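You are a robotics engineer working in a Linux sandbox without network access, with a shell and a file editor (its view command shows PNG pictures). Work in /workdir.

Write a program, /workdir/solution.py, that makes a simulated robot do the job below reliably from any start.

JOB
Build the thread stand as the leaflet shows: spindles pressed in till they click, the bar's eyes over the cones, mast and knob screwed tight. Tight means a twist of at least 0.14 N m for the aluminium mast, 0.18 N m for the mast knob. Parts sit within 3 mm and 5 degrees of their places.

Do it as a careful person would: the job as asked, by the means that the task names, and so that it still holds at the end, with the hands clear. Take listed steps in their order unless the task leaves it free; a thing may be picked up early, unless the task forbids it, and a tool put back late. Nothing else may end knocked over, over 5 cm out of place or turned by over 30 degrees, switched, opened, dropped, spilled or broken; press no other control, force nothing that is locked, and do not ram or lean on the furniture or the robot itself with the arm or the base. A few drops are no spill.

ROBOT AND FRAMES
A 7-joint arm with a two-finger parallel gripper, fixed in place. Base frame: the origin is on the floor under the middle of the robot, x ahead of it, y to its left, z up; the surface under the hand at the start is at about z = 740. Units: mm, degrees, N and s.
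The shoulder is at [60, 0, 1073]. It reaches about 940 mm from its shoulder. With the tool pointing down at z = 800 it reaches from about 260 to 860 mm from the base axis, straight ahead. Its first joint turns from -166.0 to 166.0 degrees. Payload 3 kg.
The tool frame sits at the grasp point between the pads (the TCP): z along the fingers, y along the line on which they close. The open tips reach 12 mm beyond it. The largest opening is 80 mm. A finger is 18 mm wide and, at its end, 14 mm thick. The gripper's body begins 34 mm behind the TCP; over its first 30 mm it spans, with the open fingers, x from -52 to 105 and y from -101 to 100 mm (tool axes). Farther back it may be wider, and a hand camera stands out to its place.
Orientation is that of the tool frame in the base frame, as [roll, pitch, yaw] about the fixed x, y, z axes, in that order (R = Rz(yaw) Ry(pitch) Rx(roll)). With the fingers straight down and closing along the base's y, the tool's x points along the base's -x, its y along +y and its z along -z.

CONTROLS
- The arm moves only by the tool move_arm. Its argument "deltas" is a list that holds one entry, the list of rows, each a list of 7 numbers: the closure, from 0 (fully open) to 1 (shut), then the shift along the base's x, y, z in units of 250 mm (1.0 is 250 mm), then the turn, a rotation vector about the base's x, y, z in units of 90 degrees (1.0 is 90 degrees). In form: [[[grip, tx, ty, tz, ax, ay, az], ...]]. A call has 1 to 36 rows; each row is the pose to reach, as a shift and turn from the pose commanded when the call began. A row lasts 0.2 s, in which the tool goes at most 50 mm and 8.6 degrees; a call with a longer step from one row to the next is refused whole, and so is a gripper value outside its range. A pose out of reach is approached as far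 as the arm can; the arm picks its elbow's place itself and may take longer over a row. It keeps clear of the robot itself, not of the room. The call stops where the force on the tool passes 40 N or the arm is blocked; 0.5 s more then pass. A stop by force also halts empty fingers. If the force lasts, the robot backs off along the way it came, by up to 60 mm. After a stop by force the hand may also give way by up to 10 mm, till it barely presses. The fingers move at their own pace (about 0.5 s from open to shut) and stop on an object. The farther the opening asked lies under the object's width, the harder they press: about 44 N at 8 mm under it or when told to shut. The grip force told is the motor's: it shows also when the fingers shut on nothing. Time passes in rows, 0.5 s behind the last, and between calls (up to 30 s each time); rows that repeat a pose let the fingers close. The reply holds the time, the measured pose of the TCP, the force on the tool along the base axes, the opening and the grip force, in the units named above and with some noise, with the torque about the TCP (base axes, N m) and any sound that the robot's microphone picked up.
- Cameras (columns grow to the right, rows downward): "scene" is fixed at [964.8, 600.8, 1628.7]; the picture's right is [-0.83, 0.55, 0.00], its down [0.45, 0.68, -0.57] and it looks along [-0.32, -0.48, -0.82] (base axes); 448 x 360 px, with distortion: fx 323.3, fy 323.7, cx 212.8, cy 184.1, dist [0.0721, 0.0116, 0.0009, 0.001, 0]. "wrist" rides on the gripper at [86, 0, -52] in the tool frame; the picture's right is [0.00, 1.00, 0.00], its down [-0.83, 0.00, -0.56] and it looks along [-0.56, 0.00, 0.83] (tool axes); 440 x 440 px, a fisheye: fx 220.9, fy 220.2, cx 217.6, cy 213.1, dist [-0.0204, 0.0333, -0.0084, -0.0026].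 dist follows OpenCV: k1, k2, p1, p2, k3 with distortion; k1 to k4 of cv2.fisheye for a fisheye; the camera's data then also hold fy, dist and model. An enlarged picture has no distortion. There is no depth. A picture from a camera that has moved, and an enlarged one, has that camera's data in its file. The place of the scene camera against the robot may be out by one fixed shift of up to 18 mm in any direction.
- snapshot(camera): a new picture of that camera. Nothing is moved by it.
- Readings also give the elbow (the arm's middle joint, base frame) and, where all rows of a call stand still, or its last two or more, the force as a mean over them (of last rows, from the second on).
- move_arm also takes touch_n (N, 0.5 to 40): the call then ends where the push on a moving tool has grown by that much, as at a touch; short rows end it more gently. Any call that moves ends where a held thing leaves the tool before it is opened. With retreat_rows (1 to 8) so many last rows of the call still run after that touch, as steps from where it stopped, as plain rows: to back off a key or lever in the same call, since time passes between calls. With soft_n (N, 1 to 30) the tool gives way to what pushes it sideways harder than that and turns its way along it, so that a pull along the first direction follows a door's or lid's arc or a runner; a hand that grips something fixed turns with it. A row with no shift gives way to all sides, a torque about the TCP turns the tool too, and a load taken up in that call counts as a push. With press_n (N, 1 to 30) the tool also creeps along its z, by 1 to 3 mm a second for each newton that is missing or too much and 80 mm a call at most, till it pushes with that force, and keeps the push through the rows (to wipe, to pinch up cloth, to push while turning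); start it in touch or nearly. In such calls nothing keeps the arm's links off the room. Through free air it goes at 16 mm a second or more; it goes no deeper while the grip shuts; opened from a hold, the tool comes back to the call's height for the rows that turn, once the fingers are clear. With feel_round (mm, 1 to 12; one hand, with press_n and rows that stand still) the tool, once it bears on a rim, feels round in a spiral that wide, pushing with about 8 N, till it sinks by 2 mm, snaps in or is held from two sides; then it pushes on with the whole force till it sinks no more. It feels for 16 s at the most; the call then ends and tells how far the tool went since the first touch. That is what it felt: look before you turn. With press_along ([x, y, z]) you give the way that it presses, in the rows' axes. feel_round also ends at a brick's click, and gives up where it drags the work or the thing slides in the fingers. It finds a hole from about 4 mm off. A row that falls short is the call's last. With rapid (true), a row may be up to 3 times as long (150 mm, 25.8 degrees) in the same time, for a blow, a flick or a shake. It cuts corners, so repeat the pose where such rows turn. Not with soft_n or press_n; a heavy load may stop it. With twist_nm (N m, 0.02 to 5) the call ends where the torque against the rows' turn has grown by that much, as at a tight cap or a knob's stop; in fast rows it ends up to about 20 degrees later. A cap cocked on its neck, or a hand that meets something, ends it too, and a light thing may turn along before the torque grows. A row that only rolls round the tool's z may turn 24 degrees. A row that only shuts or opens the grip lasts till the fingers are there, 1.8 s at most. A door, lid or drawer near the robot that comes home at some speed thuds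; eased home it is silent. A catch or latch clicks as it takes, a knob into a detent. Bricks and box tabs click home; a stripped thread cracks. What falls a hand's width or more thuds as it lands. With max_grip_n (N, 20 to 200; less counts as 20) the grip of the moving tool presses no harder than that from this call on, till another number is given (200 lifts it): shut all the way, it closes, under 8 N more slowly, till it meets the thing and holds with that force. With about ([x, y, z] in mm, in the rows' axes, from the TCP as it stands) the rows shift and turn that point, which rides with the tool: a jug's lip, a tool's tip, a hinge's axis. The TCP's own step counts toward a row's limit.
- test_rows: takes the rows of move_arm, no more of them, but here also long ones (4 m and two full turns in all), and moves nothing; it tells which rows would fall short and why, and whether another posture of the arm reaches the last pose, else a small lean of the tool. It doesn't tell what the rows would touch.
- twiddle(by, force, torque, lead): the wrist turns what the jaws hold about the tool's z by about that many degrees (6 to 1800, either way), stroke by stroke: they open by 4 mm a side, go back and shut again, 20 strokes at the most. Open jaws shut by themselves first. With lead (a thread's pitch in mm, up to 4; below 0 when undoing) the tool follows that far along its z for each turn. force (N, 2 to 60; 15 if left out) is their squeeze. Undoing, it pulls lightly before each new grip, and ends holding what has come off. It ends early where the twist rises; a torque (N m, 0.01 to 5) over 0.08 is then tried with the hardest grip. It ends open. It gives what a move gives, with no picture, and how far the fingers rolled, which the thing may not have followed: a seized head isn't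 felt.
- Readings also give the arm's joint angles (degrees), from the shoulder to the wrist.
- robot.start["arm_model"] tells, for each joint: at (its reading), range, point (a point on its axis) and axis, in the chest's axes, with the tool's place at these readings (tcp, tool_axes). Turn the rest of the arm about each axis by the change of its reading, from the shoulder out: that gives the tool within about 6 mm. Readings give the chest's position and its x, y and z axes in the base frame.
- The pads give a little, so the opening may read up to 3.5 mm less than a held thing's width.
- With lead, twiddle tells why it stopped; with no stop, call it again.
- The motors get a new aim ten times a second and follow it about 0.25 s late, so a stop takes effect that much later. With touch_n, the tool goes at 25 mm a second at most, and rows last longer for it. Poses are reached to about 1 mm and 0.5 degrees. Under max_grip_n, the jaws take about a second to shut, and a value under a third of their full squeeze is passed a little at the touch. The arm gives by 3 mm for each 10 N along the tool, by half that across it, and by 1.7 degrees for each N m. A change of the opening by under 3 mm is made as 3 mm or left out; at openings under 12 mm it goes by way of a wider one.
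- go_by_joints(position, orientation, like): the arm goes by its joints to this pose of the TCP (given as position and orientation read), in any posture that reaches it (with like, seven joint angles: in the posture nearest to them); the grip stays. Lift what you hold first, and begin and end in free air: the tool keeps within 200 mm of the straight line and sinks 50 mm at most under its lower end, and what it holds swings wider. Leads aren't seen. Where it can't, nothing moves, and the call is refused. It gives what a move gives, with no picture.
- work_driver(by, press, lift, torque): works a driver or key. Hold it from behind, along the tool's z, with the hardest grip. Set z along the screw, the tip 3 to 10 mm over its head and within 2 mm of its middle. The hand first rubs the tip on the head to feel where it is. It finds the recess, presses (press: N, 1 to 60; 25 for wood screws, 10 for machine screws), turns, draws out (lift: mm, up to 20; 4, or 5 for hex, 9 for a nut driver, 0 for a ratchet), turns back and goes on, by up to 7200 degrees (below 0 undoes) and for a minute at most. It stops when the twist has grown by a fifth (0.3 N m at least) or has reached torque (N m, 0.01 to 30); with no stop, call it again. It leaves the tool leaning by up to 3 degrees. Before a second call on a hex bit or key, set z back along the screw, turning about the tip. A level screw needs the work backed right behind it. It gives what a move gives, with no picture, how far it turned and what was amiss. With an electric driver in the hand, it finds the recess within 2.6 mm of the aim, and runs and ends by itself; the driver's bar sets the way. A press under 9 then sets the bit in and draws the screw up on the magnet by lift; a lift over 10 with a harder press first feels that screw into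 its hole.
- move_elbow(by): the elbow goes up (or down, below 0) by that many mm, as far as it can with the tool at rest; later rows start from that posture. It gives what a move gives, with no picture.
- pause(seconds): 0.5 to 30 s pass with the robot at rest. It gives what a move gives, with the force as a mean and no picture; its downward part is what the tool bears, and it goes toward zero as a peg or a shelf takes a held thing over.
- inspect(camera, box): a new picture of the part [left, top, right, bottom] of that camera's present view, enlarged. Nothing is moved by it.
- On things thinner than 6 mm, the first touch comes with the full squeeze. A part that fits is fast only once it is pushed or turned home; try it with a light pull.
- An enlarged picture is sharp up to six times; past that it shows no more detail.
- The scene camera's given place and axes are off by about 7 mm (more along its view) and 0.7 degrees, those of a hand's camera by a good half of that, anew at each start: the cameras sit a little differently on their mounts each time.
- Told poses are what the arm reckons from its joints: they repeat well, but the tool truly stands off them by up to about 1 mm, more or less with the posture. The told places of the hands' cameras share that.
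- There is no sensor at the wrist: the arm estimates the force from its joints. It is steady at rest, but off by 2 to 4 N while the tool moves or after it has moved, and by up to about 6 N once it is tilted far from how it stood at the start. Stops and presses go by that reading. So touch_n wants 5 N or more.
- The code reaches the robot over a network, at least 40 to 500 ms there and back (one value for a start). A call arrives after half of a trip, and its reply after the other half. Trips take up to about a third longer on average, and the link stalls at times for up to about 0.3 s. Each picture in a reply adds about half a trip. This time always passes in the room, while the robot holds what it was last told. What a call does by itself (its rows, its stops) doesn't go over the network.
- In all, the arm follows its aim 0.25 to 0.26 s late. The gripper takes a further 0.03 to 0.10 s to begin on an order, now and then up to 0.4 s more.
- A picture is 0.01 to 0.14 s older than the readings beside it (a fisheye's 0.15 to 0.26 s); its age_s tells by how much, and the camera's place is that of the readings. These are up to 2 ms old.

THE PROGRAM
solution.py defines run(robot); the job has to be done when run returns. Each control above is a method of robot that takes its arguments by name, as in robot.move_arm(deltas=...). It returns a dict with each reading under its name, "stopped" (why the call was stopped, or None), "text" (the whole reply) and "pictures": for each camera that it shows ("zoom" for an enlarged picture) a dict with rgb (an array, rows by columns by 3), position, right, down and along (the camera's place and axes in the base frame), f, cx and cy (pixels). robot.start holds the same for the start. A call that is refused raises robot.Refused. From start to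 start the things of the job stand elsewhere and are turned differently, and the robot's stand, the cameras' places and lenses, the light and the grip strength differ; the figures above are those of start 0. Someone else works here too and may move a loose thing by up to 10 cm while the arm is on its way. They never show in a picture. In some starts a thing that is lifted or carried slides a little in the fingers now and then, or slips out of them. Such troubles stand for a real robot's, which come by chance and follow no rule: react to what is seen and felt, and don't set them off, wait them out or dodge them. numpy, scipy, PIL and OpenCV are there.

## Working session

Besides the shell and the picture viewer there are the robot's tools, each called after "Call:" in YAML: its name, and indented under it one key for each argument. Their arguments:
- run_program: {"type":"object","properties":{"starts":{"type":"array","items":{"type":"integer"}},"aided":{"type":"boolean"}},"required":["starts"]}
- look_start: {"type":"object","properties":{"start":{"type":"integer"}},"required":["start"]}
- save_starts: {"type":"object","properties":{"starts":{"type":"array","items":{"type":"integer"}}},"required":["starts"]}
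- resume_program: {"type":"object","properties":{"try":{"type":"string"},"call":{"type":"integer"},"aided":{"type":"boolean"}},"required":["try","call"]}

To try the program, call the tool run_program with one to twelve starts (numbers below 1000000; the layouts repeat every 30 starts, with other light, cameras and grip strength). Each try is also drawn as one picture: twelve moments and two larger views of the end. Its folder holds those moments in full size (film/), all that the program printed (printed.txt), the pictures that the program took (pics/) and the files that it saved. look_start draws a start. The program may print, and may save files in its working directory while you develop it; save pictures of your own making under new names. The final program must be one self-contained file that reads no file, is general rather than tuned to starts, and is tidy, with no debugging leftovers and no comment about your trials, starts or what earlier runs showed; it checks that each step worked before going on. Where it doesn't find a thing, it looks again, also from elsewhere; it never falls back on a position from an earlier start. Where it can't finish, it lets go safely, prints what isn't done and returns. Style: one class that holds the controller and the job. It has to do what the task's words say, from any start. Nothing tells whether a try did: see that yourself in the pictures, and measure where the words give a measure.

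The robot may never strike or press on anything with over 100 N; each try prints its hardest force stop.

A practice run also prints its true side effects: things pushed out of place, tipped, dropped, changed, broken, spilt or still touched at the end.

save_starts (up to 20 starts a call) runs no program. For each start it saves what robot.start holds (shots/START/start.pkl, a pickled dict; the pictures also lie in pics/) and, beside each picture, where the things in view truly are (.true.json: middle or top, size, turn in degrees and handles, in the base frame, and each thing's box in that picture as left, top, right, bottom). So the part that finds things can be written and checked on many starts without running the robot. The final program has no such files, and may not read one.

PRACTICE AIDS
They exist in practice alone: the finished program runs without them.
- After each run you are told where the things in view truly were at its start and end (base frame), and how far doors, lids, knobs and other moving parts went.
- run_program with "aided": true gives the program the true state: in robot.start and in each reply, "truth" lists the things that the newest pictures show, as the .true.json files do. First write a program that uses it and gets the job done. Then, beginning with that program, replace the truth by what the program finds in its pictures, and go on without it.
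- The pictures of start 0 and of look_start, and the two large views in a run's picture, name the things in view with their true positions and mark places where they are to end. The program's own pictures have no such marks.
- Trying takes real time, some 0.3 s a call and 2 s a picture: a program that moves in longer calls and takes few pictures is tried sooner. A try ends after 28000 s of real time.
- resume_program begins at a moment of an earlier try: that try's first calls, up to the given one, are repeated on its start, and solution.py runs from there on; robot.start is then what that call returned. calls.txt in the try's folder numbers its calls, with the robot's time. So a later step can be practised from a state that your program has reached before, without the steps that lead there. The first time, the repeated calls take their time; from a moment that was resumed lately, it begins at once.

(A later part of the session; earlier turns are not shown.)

View /workdir/tmp/a.png

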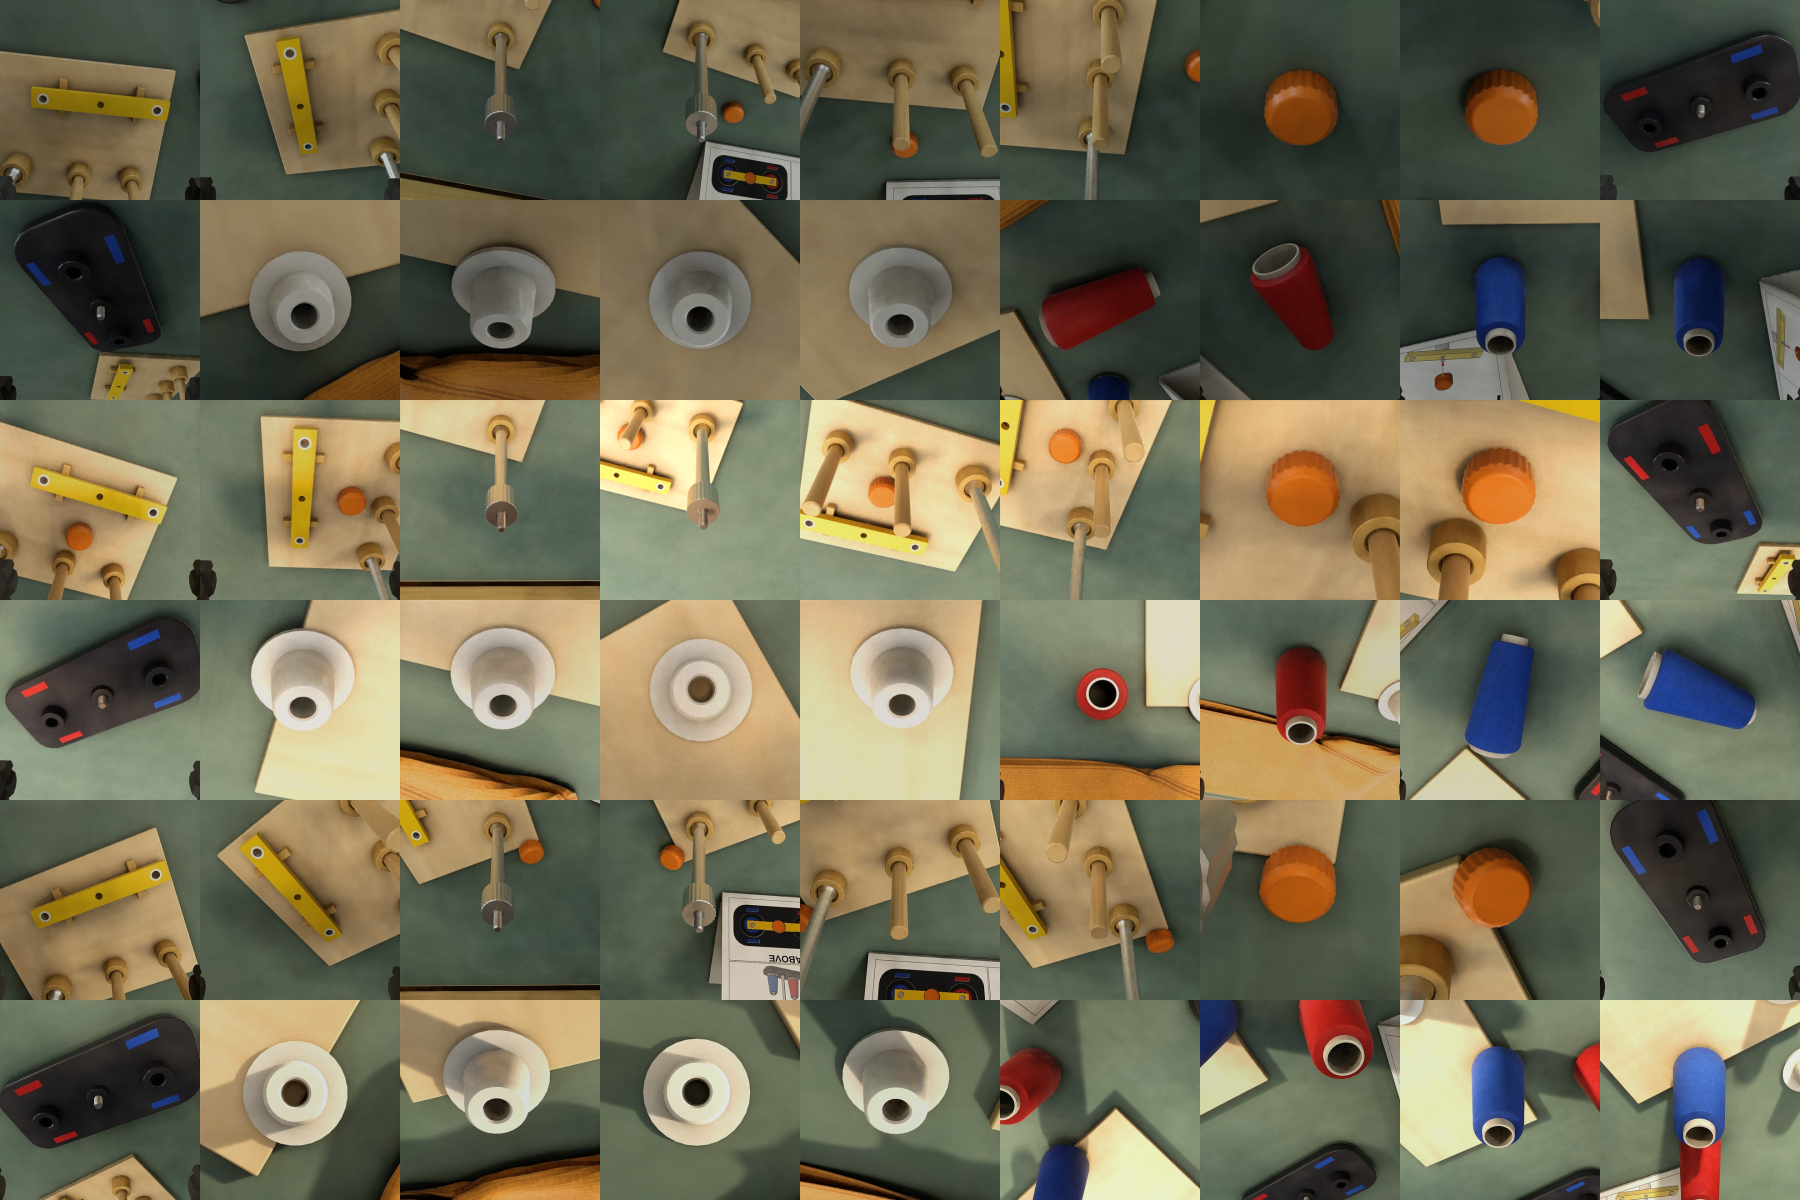

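```bash
cd /workdir; ls; cat build.sh; cat src/a_head.py
```

```text
__pycache__
base.py
build.sh
core.py
exp
mont.py
pics
runs
shots
solution.py
src
start0
tmp
#!/bin/bash
# usage: build.sh [experiment tail]
cd /workdir; cat src/[a-y]_*.py > core.py
if [ -n "$1" ]; then cat core.py exp/dev.py "$@" > solution.py; else cat core.py src/z_run.py > solution.py; fi
python3 -m py_compile solution.py
"""Builds the thread stand in the leaflet's order: spindles, mast, holders, cones, bar, knob.

Lengths are in mm, angles in degrees, poses are 4 x 4 matrices in the base frame. A thing's own
frame has its origin in the middle of its underside and z pointing to its top.
"""
import itertools

import cv2
import numpy as np
from scipy.optimize import least_squares
from scipy.spatial.transform import Rotation

UP = np.array([0.0, 0.0, 1.0])
TABLE = 740.0
BOARD = 8.0

# The foot: its x runs from the red marks to the blue ones.
SOCKET_X, SOCKET_TOP, BOSS_TOP, STUD_TOP = 58.0, 30.0, 22.0, 35.0
MAST_SHOULDER, MAST_TOP = 174.0, 192.0

# Bodies for the collision checks: rounds are (x, y, z0, z1, r0, r1), boxes (x0, x1, y0, y1, z0, z1).
ROUNDS = {
    'spindle': [(0, 0, 0, 105, 6, 6)],
    'mast': [(0, 0, 0, 20, 9, 9), (0, 0, 20, 148, 6, 6), (0, 0, 148, 174, 12, 12), (0, 0, 174, 192, 3, 3)],
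    'holder': [(0, 0, 0, 3, 28, 28), (0, 0, 3, 32, 17.3, 15)],
    'cone': [(0, 0, 0, 6, 21, 21), (0, 0, 6, 99, 27, 18.7), (0, 0, 99, 105, 11.5, 11.5)],
    'knob': [(0, 0, 0, 16, 15, 15)],
    'foot': [(-58, 0, 16, 30, 13, 13), (58, 0, 16, 30, 13, 13), (0, 0, 16, 22, 12, 12), (0, 0, 22, 35, 4, 4)],
    'rack': [(-70, 45, 8, 23, 13, 13), (-10, 45, 8, 23, 13, 13), (62, 45, 8, 28, 15.5, 15.5)],
}
BOXES = {
    'foot': [(-100, 100, -47.5, 47.5, 0, 16)],
    'bar': [(-70, 70, -10, 10, 0, 8)],
    'tray': [(-100, 100, -85, 85, 0, 8)],
    'rack': [(-100, 100, -85, 85, 0, 8), (-68, -60, -63, -27, 8, 16), (10, 18, -63, -27, 8, 16)],
}
# The leaflet is a wedge: its printed face rises from y = 0 and leans back along +y.
LEAFLET_HALF, LEAFLET_LEAN, LEAFLET_TOP, LEAFLET_DEPTH = 210.0, 153.0, 265.0, 193.0

# The hand in the tool frame, and one finger from its pad's face outward.
HAND_BOXES = [(-20, 20, -101, 101, -55, -34), (-23, 23, -101, 101, -80, -55), (-26, 26, -101, 103, -112, -80),
              (-13, 13, 44, 103, -128, -112), (-38, 38, -88, -20, -148, -111), (-52, -30, -17, 17, -84, -47),
              (76, 108, -12, 12, -84, -51), (26, 52, -5, 5, -100, -80), (52, 78, -5, 5, -89, -69)]
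HAND_ROUNDS = [(0, 0, -160, -111, 45, 45), (0, 0, -111, -94, 32, 32)]
FINGER_BOXES = [(-9, 9, 0, 14, -7, 12), (-10, 10, 8, 21, -17, -7), (-11, 11, 11, 27, -34, -17)]
CAMERA_AT = np.array([86.0, 0.0, -52.0])
CAMERA_ALONG = np.array([-0.5629, 0.0, 0.8265])


def unit(v):
    v = np.asarray(v, float)
    return v / (np.linalg.norm(v, axis=-1, keepdims=True) + 1e-12)


def turn(vector):
    """Rotation matrices for rotation vectors in degrees."""
    vector = np.asarray(vector, float)
    return Rotation.from_rotvec(vector.reshape(-1, 3), degrees=True).as_matrix().reshape(vector.shape + (3,))


def turn_vector(matrix):
    return Rotation.from_matrix(matrix.reshape(-1, 3, 3)).as_rotvec(degrees=True).reshape(matrix.shape[:-1])


def pose(place=(0, 0, 0), axes=np.eye(3)):
    place, axes = np.asarray(place, float), np.asarray(axes, float)
    out = np.zeros(np.broadcast_shapes(place.shape[:-1], axes.shape[:-2]) + (4, 4))
    out[..., :3, :3], out[..., :3, 3], out[..., 3, 3] = axes, place, 1.0
    return out


def shifted(poses, by):
    return pose(poses[..., :3, 3] + by, poses[..., :3, :3])


def apply(poses, points):
    return np.asarray(points, float) @ np.swapaxes(poses[..., :3, :3], -1, -2) + poses[..., None, :3, 3]


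def yawed(yaw):
    return turn(np.multiply.outer(yaw, UP))


def tool_axes(yaw, tilt=0.0):
    """The tool pointing down with its x at this yaw, then tilted so that the camera's side rises."""
    return yawed(yaw) @ turn(np.multiply.outer(tilt, [0.0, -1.0, 0.0])) @ np.diag([1.0, -1.0, -1.0])


def swing(start, end):
    """The shortest rotation vector that takes one direction to another."""
    across = np.cross(start, end)
    angle = np.degrees(np.arctan2(np.linalg.norm(across, axis=-1), np.sum(start * end, axis=-1)))
    return unit(across) * angle[..., None]


def angle_between(a, b):
    return np.degrees(np.arccos(np.clip(np.sum(unit(a) * unit(b), axis=-1), -1, 1)))


def skin(boxes=(), rounds=(), gap=8.0):
    """Points on the surface of these bodies."""
    def spread(a, b):
        return np.linspace(a, b, max(2, int(np.ceil(abs(b - a) / gap)) + 1))
    points = []
    for box in boxes:
        grid = np.array(list(itertools.product(*(spread(*box[i:i + 2]) for i in (0, 2, 4)))))
        points.append(grid[(np.isclose(grid, box[0::2]) | np.isclose(grid, box[1::2])).any(axis=1)])
    for x, y, z0, z1, r0, r1 in rounds:
        around = np.linspace(0, 2 * np.pi, max(8, int(2 * np.pi * r0 / gap)), endpoint=False)
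        for z in spread(z0, z1):
            r = np.interp(z, (z0, z1), (r0, r1))
            points.append(np.c_[x + r * np.cos(around), y + r * np.sin(around), np.full(len(around), z)])
    return np.vstack(points)


def distance_to(kind, points):
    """Signed distance from points in a thing's own frame to its body."""
    def outside(*gaps):
        return np.sqrt(sum(np.maximum(g, 0) ** 2 for g in gaps)) + np.minimum(np.maximum.reduce(gaps), 0)
    x, y, z = np.moveaxis(points, -1, 0)
    if kind == 'leaflet':
        face = (z * LEAFLET_LEAN - y * LEAFLET_TOP) / np.hypot(LEAFLET_LEAN, LEAFLET_TOP)
        return outside(np.abs(x) - LEAFLET_HALF, np.maximum.reduce([face, z - LEAFLET_TOP, y - LEAFLET_DEPTH]))
    gaps = [outside(np.maximum(x0 - x, x - x1), np.maximum(y0 - y, y - y1), np.maximum(z0 - z, z - z1))
            for x0, x1, y0, y1, z0, z1 in BOXES.get(kind, ())]
    gaps += [outside(np.hypot(x - cx, y - cy) - np.interp(z, (z0, z1), (r0, r1)), np.maximum(z0 - z, z - z1))
             for cx, cy, z0, z1, r0, r1 in ROUNDS.get(kind, ())]
    return np.minimum.reduce(gaps)


def kind_of(name):
    return name.split()[-1]


class Setback(Exception):
    """A step did not work as planned; it may be tried again."""
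```

```bash
cd /workdir; cat src/b_motion.py
```

```text
class ThreadStandBuilder:

    def __init__(self, robot):
        self.robot = robot
        self.reading = robot.start
        self.heard = ''
        model = robot.start['arm_model']
        chest = pose(robot.start['chest position'], np.array(robot.start['chest axes']).T)
        self.joint_zero = np.array(model['at'], float)
        self.joint_range = np.array(model['range'], float)
        self.joint_points = apply(chest, model['point'])
        self.joint_axes = unit(np.array(model['axis']) @ chest[:3, :3].T)
        self.tool_zero = chest @ pose(model['tcp'], Rotation.from_matrix(np.array(model['tool_axes']).T).as_matrix())
        self.hand_skin = skin(HAND_BOXES, HAND_ROUNDS)
        self.finger_skin = skin(FINGER_BOXES, gap=6.0)
        self.closure = float(np.clip(1 - robot.start['gripper_width'] / 80, 0, 1))
        self.camera_error = np.zeros(6)
        self.things = {}
        self.held = None
        self.in_hand = None
        self.built = []
        self.lenses = {camera: self.view_of(picture, camera == 'wrist')
                       for camera, picture in robot.start['pictures'].items()}

    # ------------------------------------------------------------------ readings

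    def call(self, control, **arguments):
        reply = getattr(self.robot, control)(**arguments)
        if 'position' in reply:
            self.reading = reply
        self.heard += ' '.join(line for line in reply['text'].splitlines() if line.startswith('heard'))
        if control == 'twiddle':
            self.closure = float(np.clip(1 - self.opening / 80, 0, 1))
        return reply

    @property
    def tool(self):
        axes = Rotation.from_euler('xyz', self.reading['orientation'], degrees=True).as_matrix()
        return pose(self.reading['position'], axes)

    @property
    def joints(self):
        return np.array(self.reading['joint angles'], float)

    @property
    def opening(self):
        return self.reading['gripper_width']

    # ------------------------------------------------------------------ kinematics

    def forward(self, joints):
        """The tool's poses and the joints' points and axes, for rows of joint angles."""
        angles = np.radians(joints - self.joint_zero)
        axes, shift = np.tile(np.eye(3), (len(joints), 1, 1)), np.zeros((len(joints), 3))
        points, directions = np.empty((2, len(joints), 7, 3))
        for i, (point, (x, y, z)) in enumerate(zip(self.joint_points, self.joint_axes)):
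            points[:, i], directions[:, i] = axes @ point + shift, axes @ (x, y, z)
            cross, angle = np.array([[0, -z, y], [z, 0, -x], [-y, x, 0]]), angles[:, i, None, None]
            axes = axes @ (np.eye(3) + np.sin(angle) * cross + (1 - np.cos(angle)) * (cross @ cross))
            shift = points[:, i] - axes @ point
        return pose(shift, axes) @ self.tool_zero, points, directions

    def converge(self, joints, goals, rounds, elbow_up=False):
        """Takes the least joint motion toward the goals, as the arm does. Gives joints and their room."""
        for _ in range(rounds + 1):
            tools, points, directions = self.forward(joints)
            miss = np.c_[(goals[:, :3, 3] - tools[:, :3, 3]) / 1000,
                         np.radians(turn_vector(goals[:, :3, :3] @ np.swapaxes(tools[:, :3, :3], 1, 2)))]
            slopes = np.concatenate([np.cross(directions, tools[:, None, :3, 3] - points) / 1000, directions], axis=2)
            if elbow_up:
                slopes[:, 2] = 0
            normal = np.swapaxes(slopes, 1, 2) @ slopes + 1e-4 * np.eye(6)
            step = np.degrees(slopes @ np.linalg.solve(normal, miss[..., None]))[..., 0]
            joints = joints + step / np.maximum(1, np.abs(step).max(axis=1, keepdims=True) / 30)
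        if elbow_up:
            joints[:, 6] = (joints[:, 6] - self.joint_range[6].mean() + 180) % 360 + self.joint_range[6].mean() - 180
        room = np.minimum(joints - self.joint_range[:, 0], self.joint_range[:, 1] - joints).min(axis=1)
        stretched, folded = joints[:, 3] - 36, 145 - joints[:, 5]
        return joints, np.where(np.abs(miss).max(axis=1) < 0.002, np.minimum.reduce([room, stretched, folded]), -90)

    def postures(self, goals):
        """Elbow-up joint angles for tool poses, with the degrees left to the nearest limit."""
        wrists = goals[:, :3, 3] - 200 * goals[:, :3, 2] - self.joint_points[0]
        bearing = np.degrees(np.arctan2(wrists[:, 1], wrists[:, 0]))
        seeds = np.tile([0.0, 20, 0, 100, 0, 60, 0], (len(goals), 1))
        seeds[:, 0], seeds[:, 6] = bearing, bearing + 180 - self.split(goals)[1]
        return self.converge(seeds, goals, 14, elbow_up=True)

    @staticmethod
    def split(poses):
        """A tool's orientation as the swing of its z from straight down, and the yaw before that swing."""
        lean = swing(-UP, poses[..., :3, 2])
        level = np.swapaxes(turn(lean), -1, -2) @ poses[..., :3, :3]
        return lean, np.degrees(np.arctan2(level[..., 1, 0], level[..., 0, 0]))

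    # ------------------------------------------------------------------ clearance

    def clearance(self, tools, joints=None, opening=None, load=None, things=None, skip=(), cap=30.0):
        """For each tool pose, the gap from hand, load (points in the tool frame) and arm to all around."""
        half = (self.opening if opening is None else opening) / 2
        finger = self.finger_skin + (0, half, 0)
        own = np.vstack([self.hand_skin, finger, finger * (1, -1, 1)] + ([] if load is None else [load]))
        points, radii = apply(tools, own), np.zeros(len(own))
        if joints is not None:
            centres, sizes = self.arm_balls(joints)
            points, radii = np.concatenate([points, centres], axis=1), np.r_[radii, sizes]
        points = points.astype(np.float32)
        gaps = np.minimum(cap, (points[..., 2] - radii).min(axis=1) - TABLE)
        for name, where in (self.things if things is None else things).items():
            if name in skip or name == self.held:
                continue
            kind = kind_of(name)
            local = (points - where[:3, 3].astype(np.float32)) @ where[:3, :3].astype(np.float32)
            low, high = self.bounds(kind)
            slack = (cap + radii)[:, None]
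            rows, columns = np.nonzero(((local > low - slack) & (local < high + slack)).all(axis=2))
            if len(rows):
                doubt = 8.0 if kind == 'leaflet' else 0.0
                np.minimum.at(gaps, rows, distance_to(kind, local[rows, columns]) - radii[columns] - doubt)
        return gaps

    @staticmethod
    def bounds(kind):
        if kind == 'leaflet':
            return np.array([-LEAFLET_HALF, 0, 0]) - 8, np.array([LEAFLET_HALF, LEAFLET_DEPTH, LEAFLET_TOP]) + 8
        boxes = list(BOXES.get(kind, ())) + [(x - r, x + r, y - r, y + r, z0, z1)
                                             for x, y, z0, z1, r, _ in ROUNDS.get(kind, ())]
        return np.min(boxes, axis=0)[0::2], np.max(boxes, axis=0)[1::2]

    def arm_balls(self, joints):
        """Balls that enclose the arm from the elbow to the flange."""
        tools, points, directions = self.forward(joints)
        elbow, wrist, along, side = points[:, 3], points[:, 5], directions[:, 4], directions[:, 5]
        housing = [tools[:, :3, 3] - back * tools[:, :3, 2] for back in (180, 207, 235)]
        balls = [(centre, 50) for centre in housing]
        balls += [(elbow + aside * directions[:, 3], 72) for aside in (-45, 45)]
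        balls += [((housing[1] + wrist) / 2, 56)]
        balls += [(wrist - back * along + aside * side, size) for back, aside, size in
                  ((0, 0, 58), (0, 70, 58), (60, 82, 46), (115, 80, 46), (170, 55, 56), (225, 15, 66), (290, 0, 66))]
        return np.stack([centre for centre, _ in balls], axis=1), np.array([size for _, size in balls], float)

    def load_points(self, name=None, in_hand=None):
        """The held (or to be held) thing's surface in the tool frame."""
        if name is None:
            name, in_hand = self.held, self.in_hand
        if name is None:
            return None
        return apply(in_hand, skin(BOXES.get(kind_of(name), ()), ROUNDS.get(kind_of(name), ())))

    # ------------------------------------------------------------------ moving

    def line(self, start, end, spin=0, step=40.0, turn_step=7.5):
        """Poses from start (left out) to end; spin adds whole turns of yaw to the shorter way round."""
        (lean0, yaw0), (lean1, yaw1) = self.split(start), self.split(end)
        yaw = (yaw1 - yaw0 + 180) % 360 - 180 + 360 * spin
        shift = end[:3, 3] - start[:3, 3]
        count = max(np.linalg.norm(shift) / step, (abs(yaw) + np.linalg.norm(lean1 - lean0)) / turn_step, 1)
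        part = np.linspace(0, 1, int(np.ceil(count)) + 1)[1:]
        return pose(start[:3, 3] + part[:, None] * shift,
                    turn(lean0 + part[:, None] * (lean1 - lean0)) @ tool_axes(yaw0 + part * yaw))

    def run_rows(self, poses, rest=1, **options):
        """Drives the tool through these poses, easing into the last, and lets it come to rest."""
        if not options:
            before = poses[-2] if len(poses) > 1 else self.tool
            way = turn_vector(poses[-1, :3, :3] @ before[:3, :3].T), poses[-1, :3, 3] - before[:3, 3]
            part = np.array([[0.6], [0.85], [0.95], [0.985], [1.0]])
            poses = np.concatenate([poses[:-1], pose(before[:3, 3] + part * way[1], turn(part * way[0]) @ before[:3, :3])])
        for first in range(0, len(poses), 20):
            chunk, here = poses[first:first + 20], self.tool
            rows = np.c_[np.full(len(chunk), self.closure), (chunk[:, :3, 3] - here[:3, 3]) / 250,
                         turn_vector(chunk[:, :3, :3] @ here[:3, :3].T) / 90].tolist()
            if first + 20 >= len(poses):
                rows += rows[-1:] * rest
            reply = self.call('move_arm', deltas=[rows], **options)
            if reply['stopped']:
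                break
        return reply

    def slide(self, goal, step=15.0, **options):
        """A straight move that may end at a touch. Gives the reason if it was stopped."""
        return self.run_rows(self.line(self.tool, goal, step=step, turn_step=5.0), **options)['stopped']

    def settle_on(self, goal):
        """Takes out what is left between the tool and its goal, in free air."""
        for _ in range(3):
            here = self.tool
            shift, twist = goal[:3, 3] - here[:3, 3], turn_vector(goal[:3, :3] @ here[:3, :3].T)
            if np.linalg.norm(shift) < 0.4 and np.linalg.norm(twist) < 0.2:
                return
            self.slide(pose(here[:3, 3] + 0.55 * shift, turn(0.55 * twist) @ here[:3, :3]))

    def set_opening(self, width, **options):
        self.closure = float(np.clip(1 - width / 80, 0, 1))
        return self.call('move_arm', deltas=[[[self.closure] + [0.0] * 6] * 2], **options)

    def routes(self, start, goal):
        """Corner poses of ways from start to goal, the low and short ones first."""
        low = min(start[2, 3], goal[2, 3])
        outward = np.zeros(3)
        if 'leaflet' in self.things:
            outward = -self.things['leaflet'][:3, 1]
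        yield [goal], 0
        for height in (low + 30, low + 70, low + 120, low + 180, 1080, 1160, 1240):
            above = [shifted(end, UP * max(0, height - end[2, 3])) for end in (start, goal)]
            yield above + [goal], 1
            for push in (70, 140):
                yield [above[0]] + [shifted(end, outward * push) for end in above] + [above[1], goal], 2
            for pull in (70, 160):
                inner = [shifted(end, -pull * unit(end[:3, 3] * (1, 1, 0))) for end in above]
                yield inner + [goal], 1

    def find_way(self, goal):
        """Rows to the goal that keep clear of all things and of the joints' limits, or None."""
        start, load = self.tool, self.load_points()
        goal_joints, _ = self.postures(goal[None])
        ends = self.clearance(np.array([start, goal]), np.array([self.joints, goal_joints[0]]), load=load)
        start_room = self.converge(self.joints[None], start[None], 1)[1][0]
        turn_needed = (self.split(goal)[1] - self.split(start)[1] + 180) % 360 - 180
        change = goal_joints[0] - self.joints
        spin = int(np.round((change[0] + change[2] - change[6] - turn_needed) / 360))
        for (most, slope), (corners, turning_leg) in itertools.product(((20, 0.05), (8, 0)), self.routes(start, goal)):
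            corners = [start] + corners
            legs = [self.line(a, b, spin * (i == turning_leg), 30.0 if self.held else 45.0)
                    for i, (a, b) in enumerate(zip(corners, corners[1:]))
                    if not np.allclose(a, b, atol=0.01) or (spin and i == turning_leg)]
            if not legs:
                return goal[None]
            rows = np.concatenate(legs)
            fine = np.concatenate([self.line(a, b, step=12.0, turn_step=4.0) for a, b in zip([start, *rows], rows)])

            def wanted(poses):
                away = [np.linalg.norm(poses[:, :3, 3] - end[:3, 3], axis=1) for end in (start, goal)]
                return np.minimum(most, np.minimum(*(gap - 1.5 + slope * d for gap, d in zip(ends, away))))
            if (self.clearance(fine, load=load) < wanted(fine)).any():
                continue
            joints = [self.joints]
            for row in rows:
                after, room = self.converge(joints[-1][None], row[None], 2)
                if room[0] < min(3, start_room - 1):
                    break
                joints.append(after[0])
            else:
                if (self.clearance(rows, np.array(joints[1:]), load=load) >= wanted(rows) - 3).all():
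                    return rows
        return None

    def travel(self, goal):
        """Takes the tool to a pose in free air."""
        if abs(self.joints[2]) > 35:
            self.call('move_elbow', by=150)
        rows = self.find_way(goal)
        if rows is None:
            self.call('move_elbow', by=150)
            rows = self.find_way(goal)
        if rows is None:
            raise Setback('no clear way')
        self.follow(rows)

    def follow(self, rows):
        stopped = self.run_rows(rows)['stopped']
        if stopped:
            raise Setback(f'stopped on the way: {stopped}')
```

```bash
cd /workdir; cat src/c_camera.py; cat exp/dev.py; cat exp/e4.py
```

```text
    # ------------------------------------------------------------------ pictures

    def view_of(self, picture, wrist):
        view = {key: picture[key] for key in ('f', 'cx', 'cy')}
        view.update(rgb=np.asarray(picture['rgb']), eye=np.array(picture['position'], float),
                    axes=unit([picture[key] for key in ('right', 'down', 'along')]),
                    fy=picture.get('fy', picture['f']), model=picture.get('model'), dist=picture.get('dist'),
                    tool=self.tool if wrist else None, opening=self.opening, maps={})
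        return view

    def snapshot(self, camera='wrist'):
        return self.view_of(self.call('snapshot', camera=camera)['pictures'][camera], camera == 'wrist')

    def close_up(self, place, size, camera='wrist'):
        """An enlarged picture that shows about `size` mm around a place."""
        lens = self.lenses[camera]
        if camera == 'wrist':
            moved = self.tool @ np.linalg.inv(lens['tool'])
            lens = dict(lens, eye=apply(moved, [lens['eye']])[0], axes=lens['axes'] @ moved[:3, :3].T, tool=self.tool)
        middle, distance = self.project(lens, np.asarray(place, float))
        height, width = lens['rgb'].shape[:2]
        half = np.clip(np.arctan(size / 2 / distance) * lens['f'], 36, 140)
        middle = np.clip(middle, half, np.array([width, height]) - half)
        box = [int(round(v)) for v in (*(middle - half), *(middle + half))]
        return self.view_of(self.call('inspect', camera=camera, box=box)['pictures']['zoom'], camera == 'wrist')

    def true_camera(self, view, error=None):
        """A view's eye and axes, with the hand camera's mounting error taken out."""
        if view['tool'] is None:
            return view['eye'], view['axes']
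        error, tool = self.camera_error if error is None else error, view['tool'][:3, :3]
        return view['eye'] + tool @ error[:3], view['axes'] @ turn(tool @ error[3:]).T

    def project(self, view, points, error=None):
        """Pixels of points, and their distances from the camera."""
        eye, axes = self.true_camera(view, error)
        x, y, z = np.moveaxis((points - eye) @ axes.T, -1, 0)
        off_axis, k = np.hypot(x, y) + 1e-9, view['dist']
        if view['model'] == 'fisheye':
            angle = np.minimum(np.arctan2(off_axis, z), 1.5)
            scale = angle * np.polyval([*k[::-1], 1], angle ** 2) / off_axis
        else:
            scale = 1 / np.maximum(z, 0.2 * off_axis)
            if view['model']:
                scale = scale * np.polyval([k[4], k[1], k[0], 1], np.minimum((off_axis * scale) ** 2, 1.5))
        pixels = np.stack([view['f'] * x * scale + view['cx'], view['fy'] * y * scale + view['cy']], axis=-1)
        return pixels, np.hypot(off_axis, z)

    def hidden(self, points, eye, bodies, depth=1.0):
        """Which points lie behind one of these (kind, pose) bodies, seen from the eye(s)."""
        reach = np.linalg.norm(eye - points, axis=-1, keepdims=True)
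        steps = np.minimum(np.r_[2:20:2, 20:100:4, 100:340:8], reach - 25)
        rays = points[..., None, :] + steps[..., None] * ((eye - points) / reach)[..., None, :]
        covered = np.zeros(rays.shape[:-1], bool)
        for kind, where in bodies:
            local = (rays - where[:3, 3]) @ where[:3, :3]
            low, high = self.bounds(kind)
            near = ((local > low) & (local < high)).all(axis=-1)
            if near.any():
                covered[near] |= distance_to(kind, local[near]) < -depth
        return covered.any(axis=-1)

    def bodies(self, *but):
        return [(kind_of(name), where) for name, where in self.things.items() if name not in but + (self.held,)]

    def go_to_view(self, place, name=None, others=(), distance=230.0, tilts=(0, 17, 34), yaw_apart=0):
        """Aims the hand camera at a place, from a side that adds to the other views."""
        grid = np.array(list(itertools.product(np.arange(0, 360, 15.0), tilts, (1.0, 1.25, 1.6))))
        axes = tool_axes(grid[:, 0], grid[:, 1])
        eyes = place - (distance * grid[:, 2:]) * (axes @ CAMERA_ALONG)
        goals = pose(eyes - axes @ CAMERA_AT, axes)
        joints, room = self.postures(goals)
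        merit = -np.abs(joints - self.joints).sum(axis=1) / 100 - 4 * grid[:, 2]
        for view in others:
            merit += np.minimum(angle_between(view['eye'] - place, eyes - place), 42) / 6
            merit += np.minimum(angle_between(view['tool'][:3, 0] * (1, 1, 0), axes[..., 0] * (1, 1, 0)), yaw_apart) / 10
        around = place + skin(rounds=[(0, 0, 0, 8, 14, 14)], gap=12.0)
        good = np.flatnonzero(room > 8)
        good = good[self.clearance(goals[good], joints[good], load=self.load_points()) > 22]
        merit[good] -= 12 * self.hidden(around[None], eyes[good, None], self.bodies(name)).mean(axis=1)
        for best in good[np.argsort(-merit[good])][:12]:
            rows = self.find_way(goals[best])
            if rows is not None:
                return self.follow(rows)
        raise Setback('no place to look from')


import pickle, time
from PIL import Image
np.set_printoptions(precision=2, suppress=True, linewidth=170)
class Dev(ThreadStandBuilder):
    verbose = True
    n = 0
    def call(self, control, **a):
        r = super().call(control, **a)
        self.n += 1
        if self.verbose and 'position' in r:
            known = ('clock', 'position', 'orientation', 'force', 'wrist_torque', 'gripper_width', 'finger_force', 'joint angles', 'elbow', 'chest', 'mean force', 'joints allow')
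            extra = [l for l in r['text'].splitlines() if not l.startswith(known)]
            print(f"  #{self.n} {control} { {k: v for k, v in a.items() if k != 'deltas'} or ''} p{r['position']} F{r.get('mean force', r['force'])} T{r['wrist_torque']} w{r['gripper_width']} g{r['finger_force']}", *extra)
        return r
    def truth(self):
        return self.call('snapshot', camera='scene')['truth']
    def shot(self, name, P=None, size=100, camera='wrist'):
        if P is None:
            pic = self.call('snapshot', camera=camera)['pictures'][camera]
        else:
            c = self.robot.start['pictures'][camera]
            if camera == 'wrist':
                l = (np.array(P) - self.tool[:3, 3]) @ self.tool[:3, :3] - CAMERA_AT
                v = np.array([l[1], l @ [-0.8265, 0, -0.5629], l @ CAMERA_ALONG]); r = np.hypot(v[0], v[1]) + 1e-9
                uv = v[:2] / r * np.arctan2(r, v[2])
            else:
                l = np.array(P) - c['position']; v = np.array([l @ c['right'], l @ c['down'], l @ c['along']]); uv = v[:2] / v[2]
            u = uv * c['f'] + (c['cx'], c['cy']); h = size / 2 / np.linalg.norm(v) * c['f']
            H, W = c['rgb'].shape[:2]
            pic = self.call('inspect', camera=camera, box=[int(max(0, u[0] - h)), int(max(0, u[1] - h)), int(min(W, u[0] + h)), int(min(H, u[1] + h))])['pictures']['zoom']
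        d = dict(pic); d['tool'] = self.tool; d['w'] = self.opening
        pickle.dump(d, open(name + '.pkl', 'wb')); Image.fromarray(pic['rgb']).save(name + '.png')
NAMES={'oblong iron foot':'foot','red thread cone':'red cone','blue thread cone':'blue cone','thread guide bar':'bar','aluminium mast':'mast','mast knob':'knob','thread stand leaflet':'leaflet','mast board':'rack','cone board':'tray','wooden spindle':'spindle','cone holder':'holder'}
def truth_poses(tr):
    out={}
    for t in tr:
        n=NAMES.get(t['name'])
        if not n: continue
        R=yawed(float(t['yaw'])); c=np.array(t['centre']); h=t['size'][2]
        if n in('spindle','holder'):
            if any(k.endswith(n) and np.linalg.norm(apply(v,[[0,0,h/2]])[0]-c)<8 for k,v in out.items()): continue
            n=('second ' if 'first '+n in out else 'first ')+n
        out[n]=pose(c-R@[0,96.5 if n=='leaflet' else 0,h/2],R)
    return out
def run(robot):
    b=Dev(robot); b.verbose=False; D={'truth':list(robot.start['truth']),'lenses':b.lenses,'start':{k:v for k,v in robot.start.items() if k!='pictures'}}
    b.things=truth_poses(D['truth'])
    sc=b.lenses['scene']; aim=sc['eye']+sc['axes'][2]*(TABLE-sc['eye'][2])/sc['axes'][2,2]
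    def station(az,r=640):
        R=tool_axes(az,34.); eye=yawed(az)@[r,0,1190]
        b.travel(pose(eye-R@CAMERA_AT,R)); v=b.snapshot(); D['truth']+=b.call('pause',seconds=0.5).get('truth',[])
        return [v,b.close_up(eye*(1,1,0)+UP*TABLE+yawed(az)@[60,0,0],640)]
    D['first']=station(np.degrees(np.arctan2(aim[1],aim[0])))
    b.things=truth_poses(D['truth'])
    F=b.things['foot'][:3,3]; az=np.degrees(np.arctan2(F[1],F[0]))
    D['survey']=station(az-23)+station(az)+station(az+23)
    b.things=truth_poses(D['truth'])
    D['close']={}; D['t']={}
    for n,h,size in (('bar',4,190),('mast',150,150),('second spindle',60,150),('knob',8,80),('foot',16,190),('first holder',16,100),('second holder',16,100),('red cone',52,170),('blue cone',52,170)):
        P=apply(b.things[n],[[0,0,h]])[0]; V=[]
        for k in range(5 if n=='foot' else 2):
            try: b.go_to_view(P,n,V,**({'tilts':(-15,0,34),'yaw_apart':80} if n=='foot' else {}))
            except Setback as e: print(n,e); continue
            V.append(b.close_up(P,size))
        D['close'][n]=V; D['t'][n]=b.truth()
    pickle.dump(D,open('data.pkl','wb')); print('done',b.n)
```

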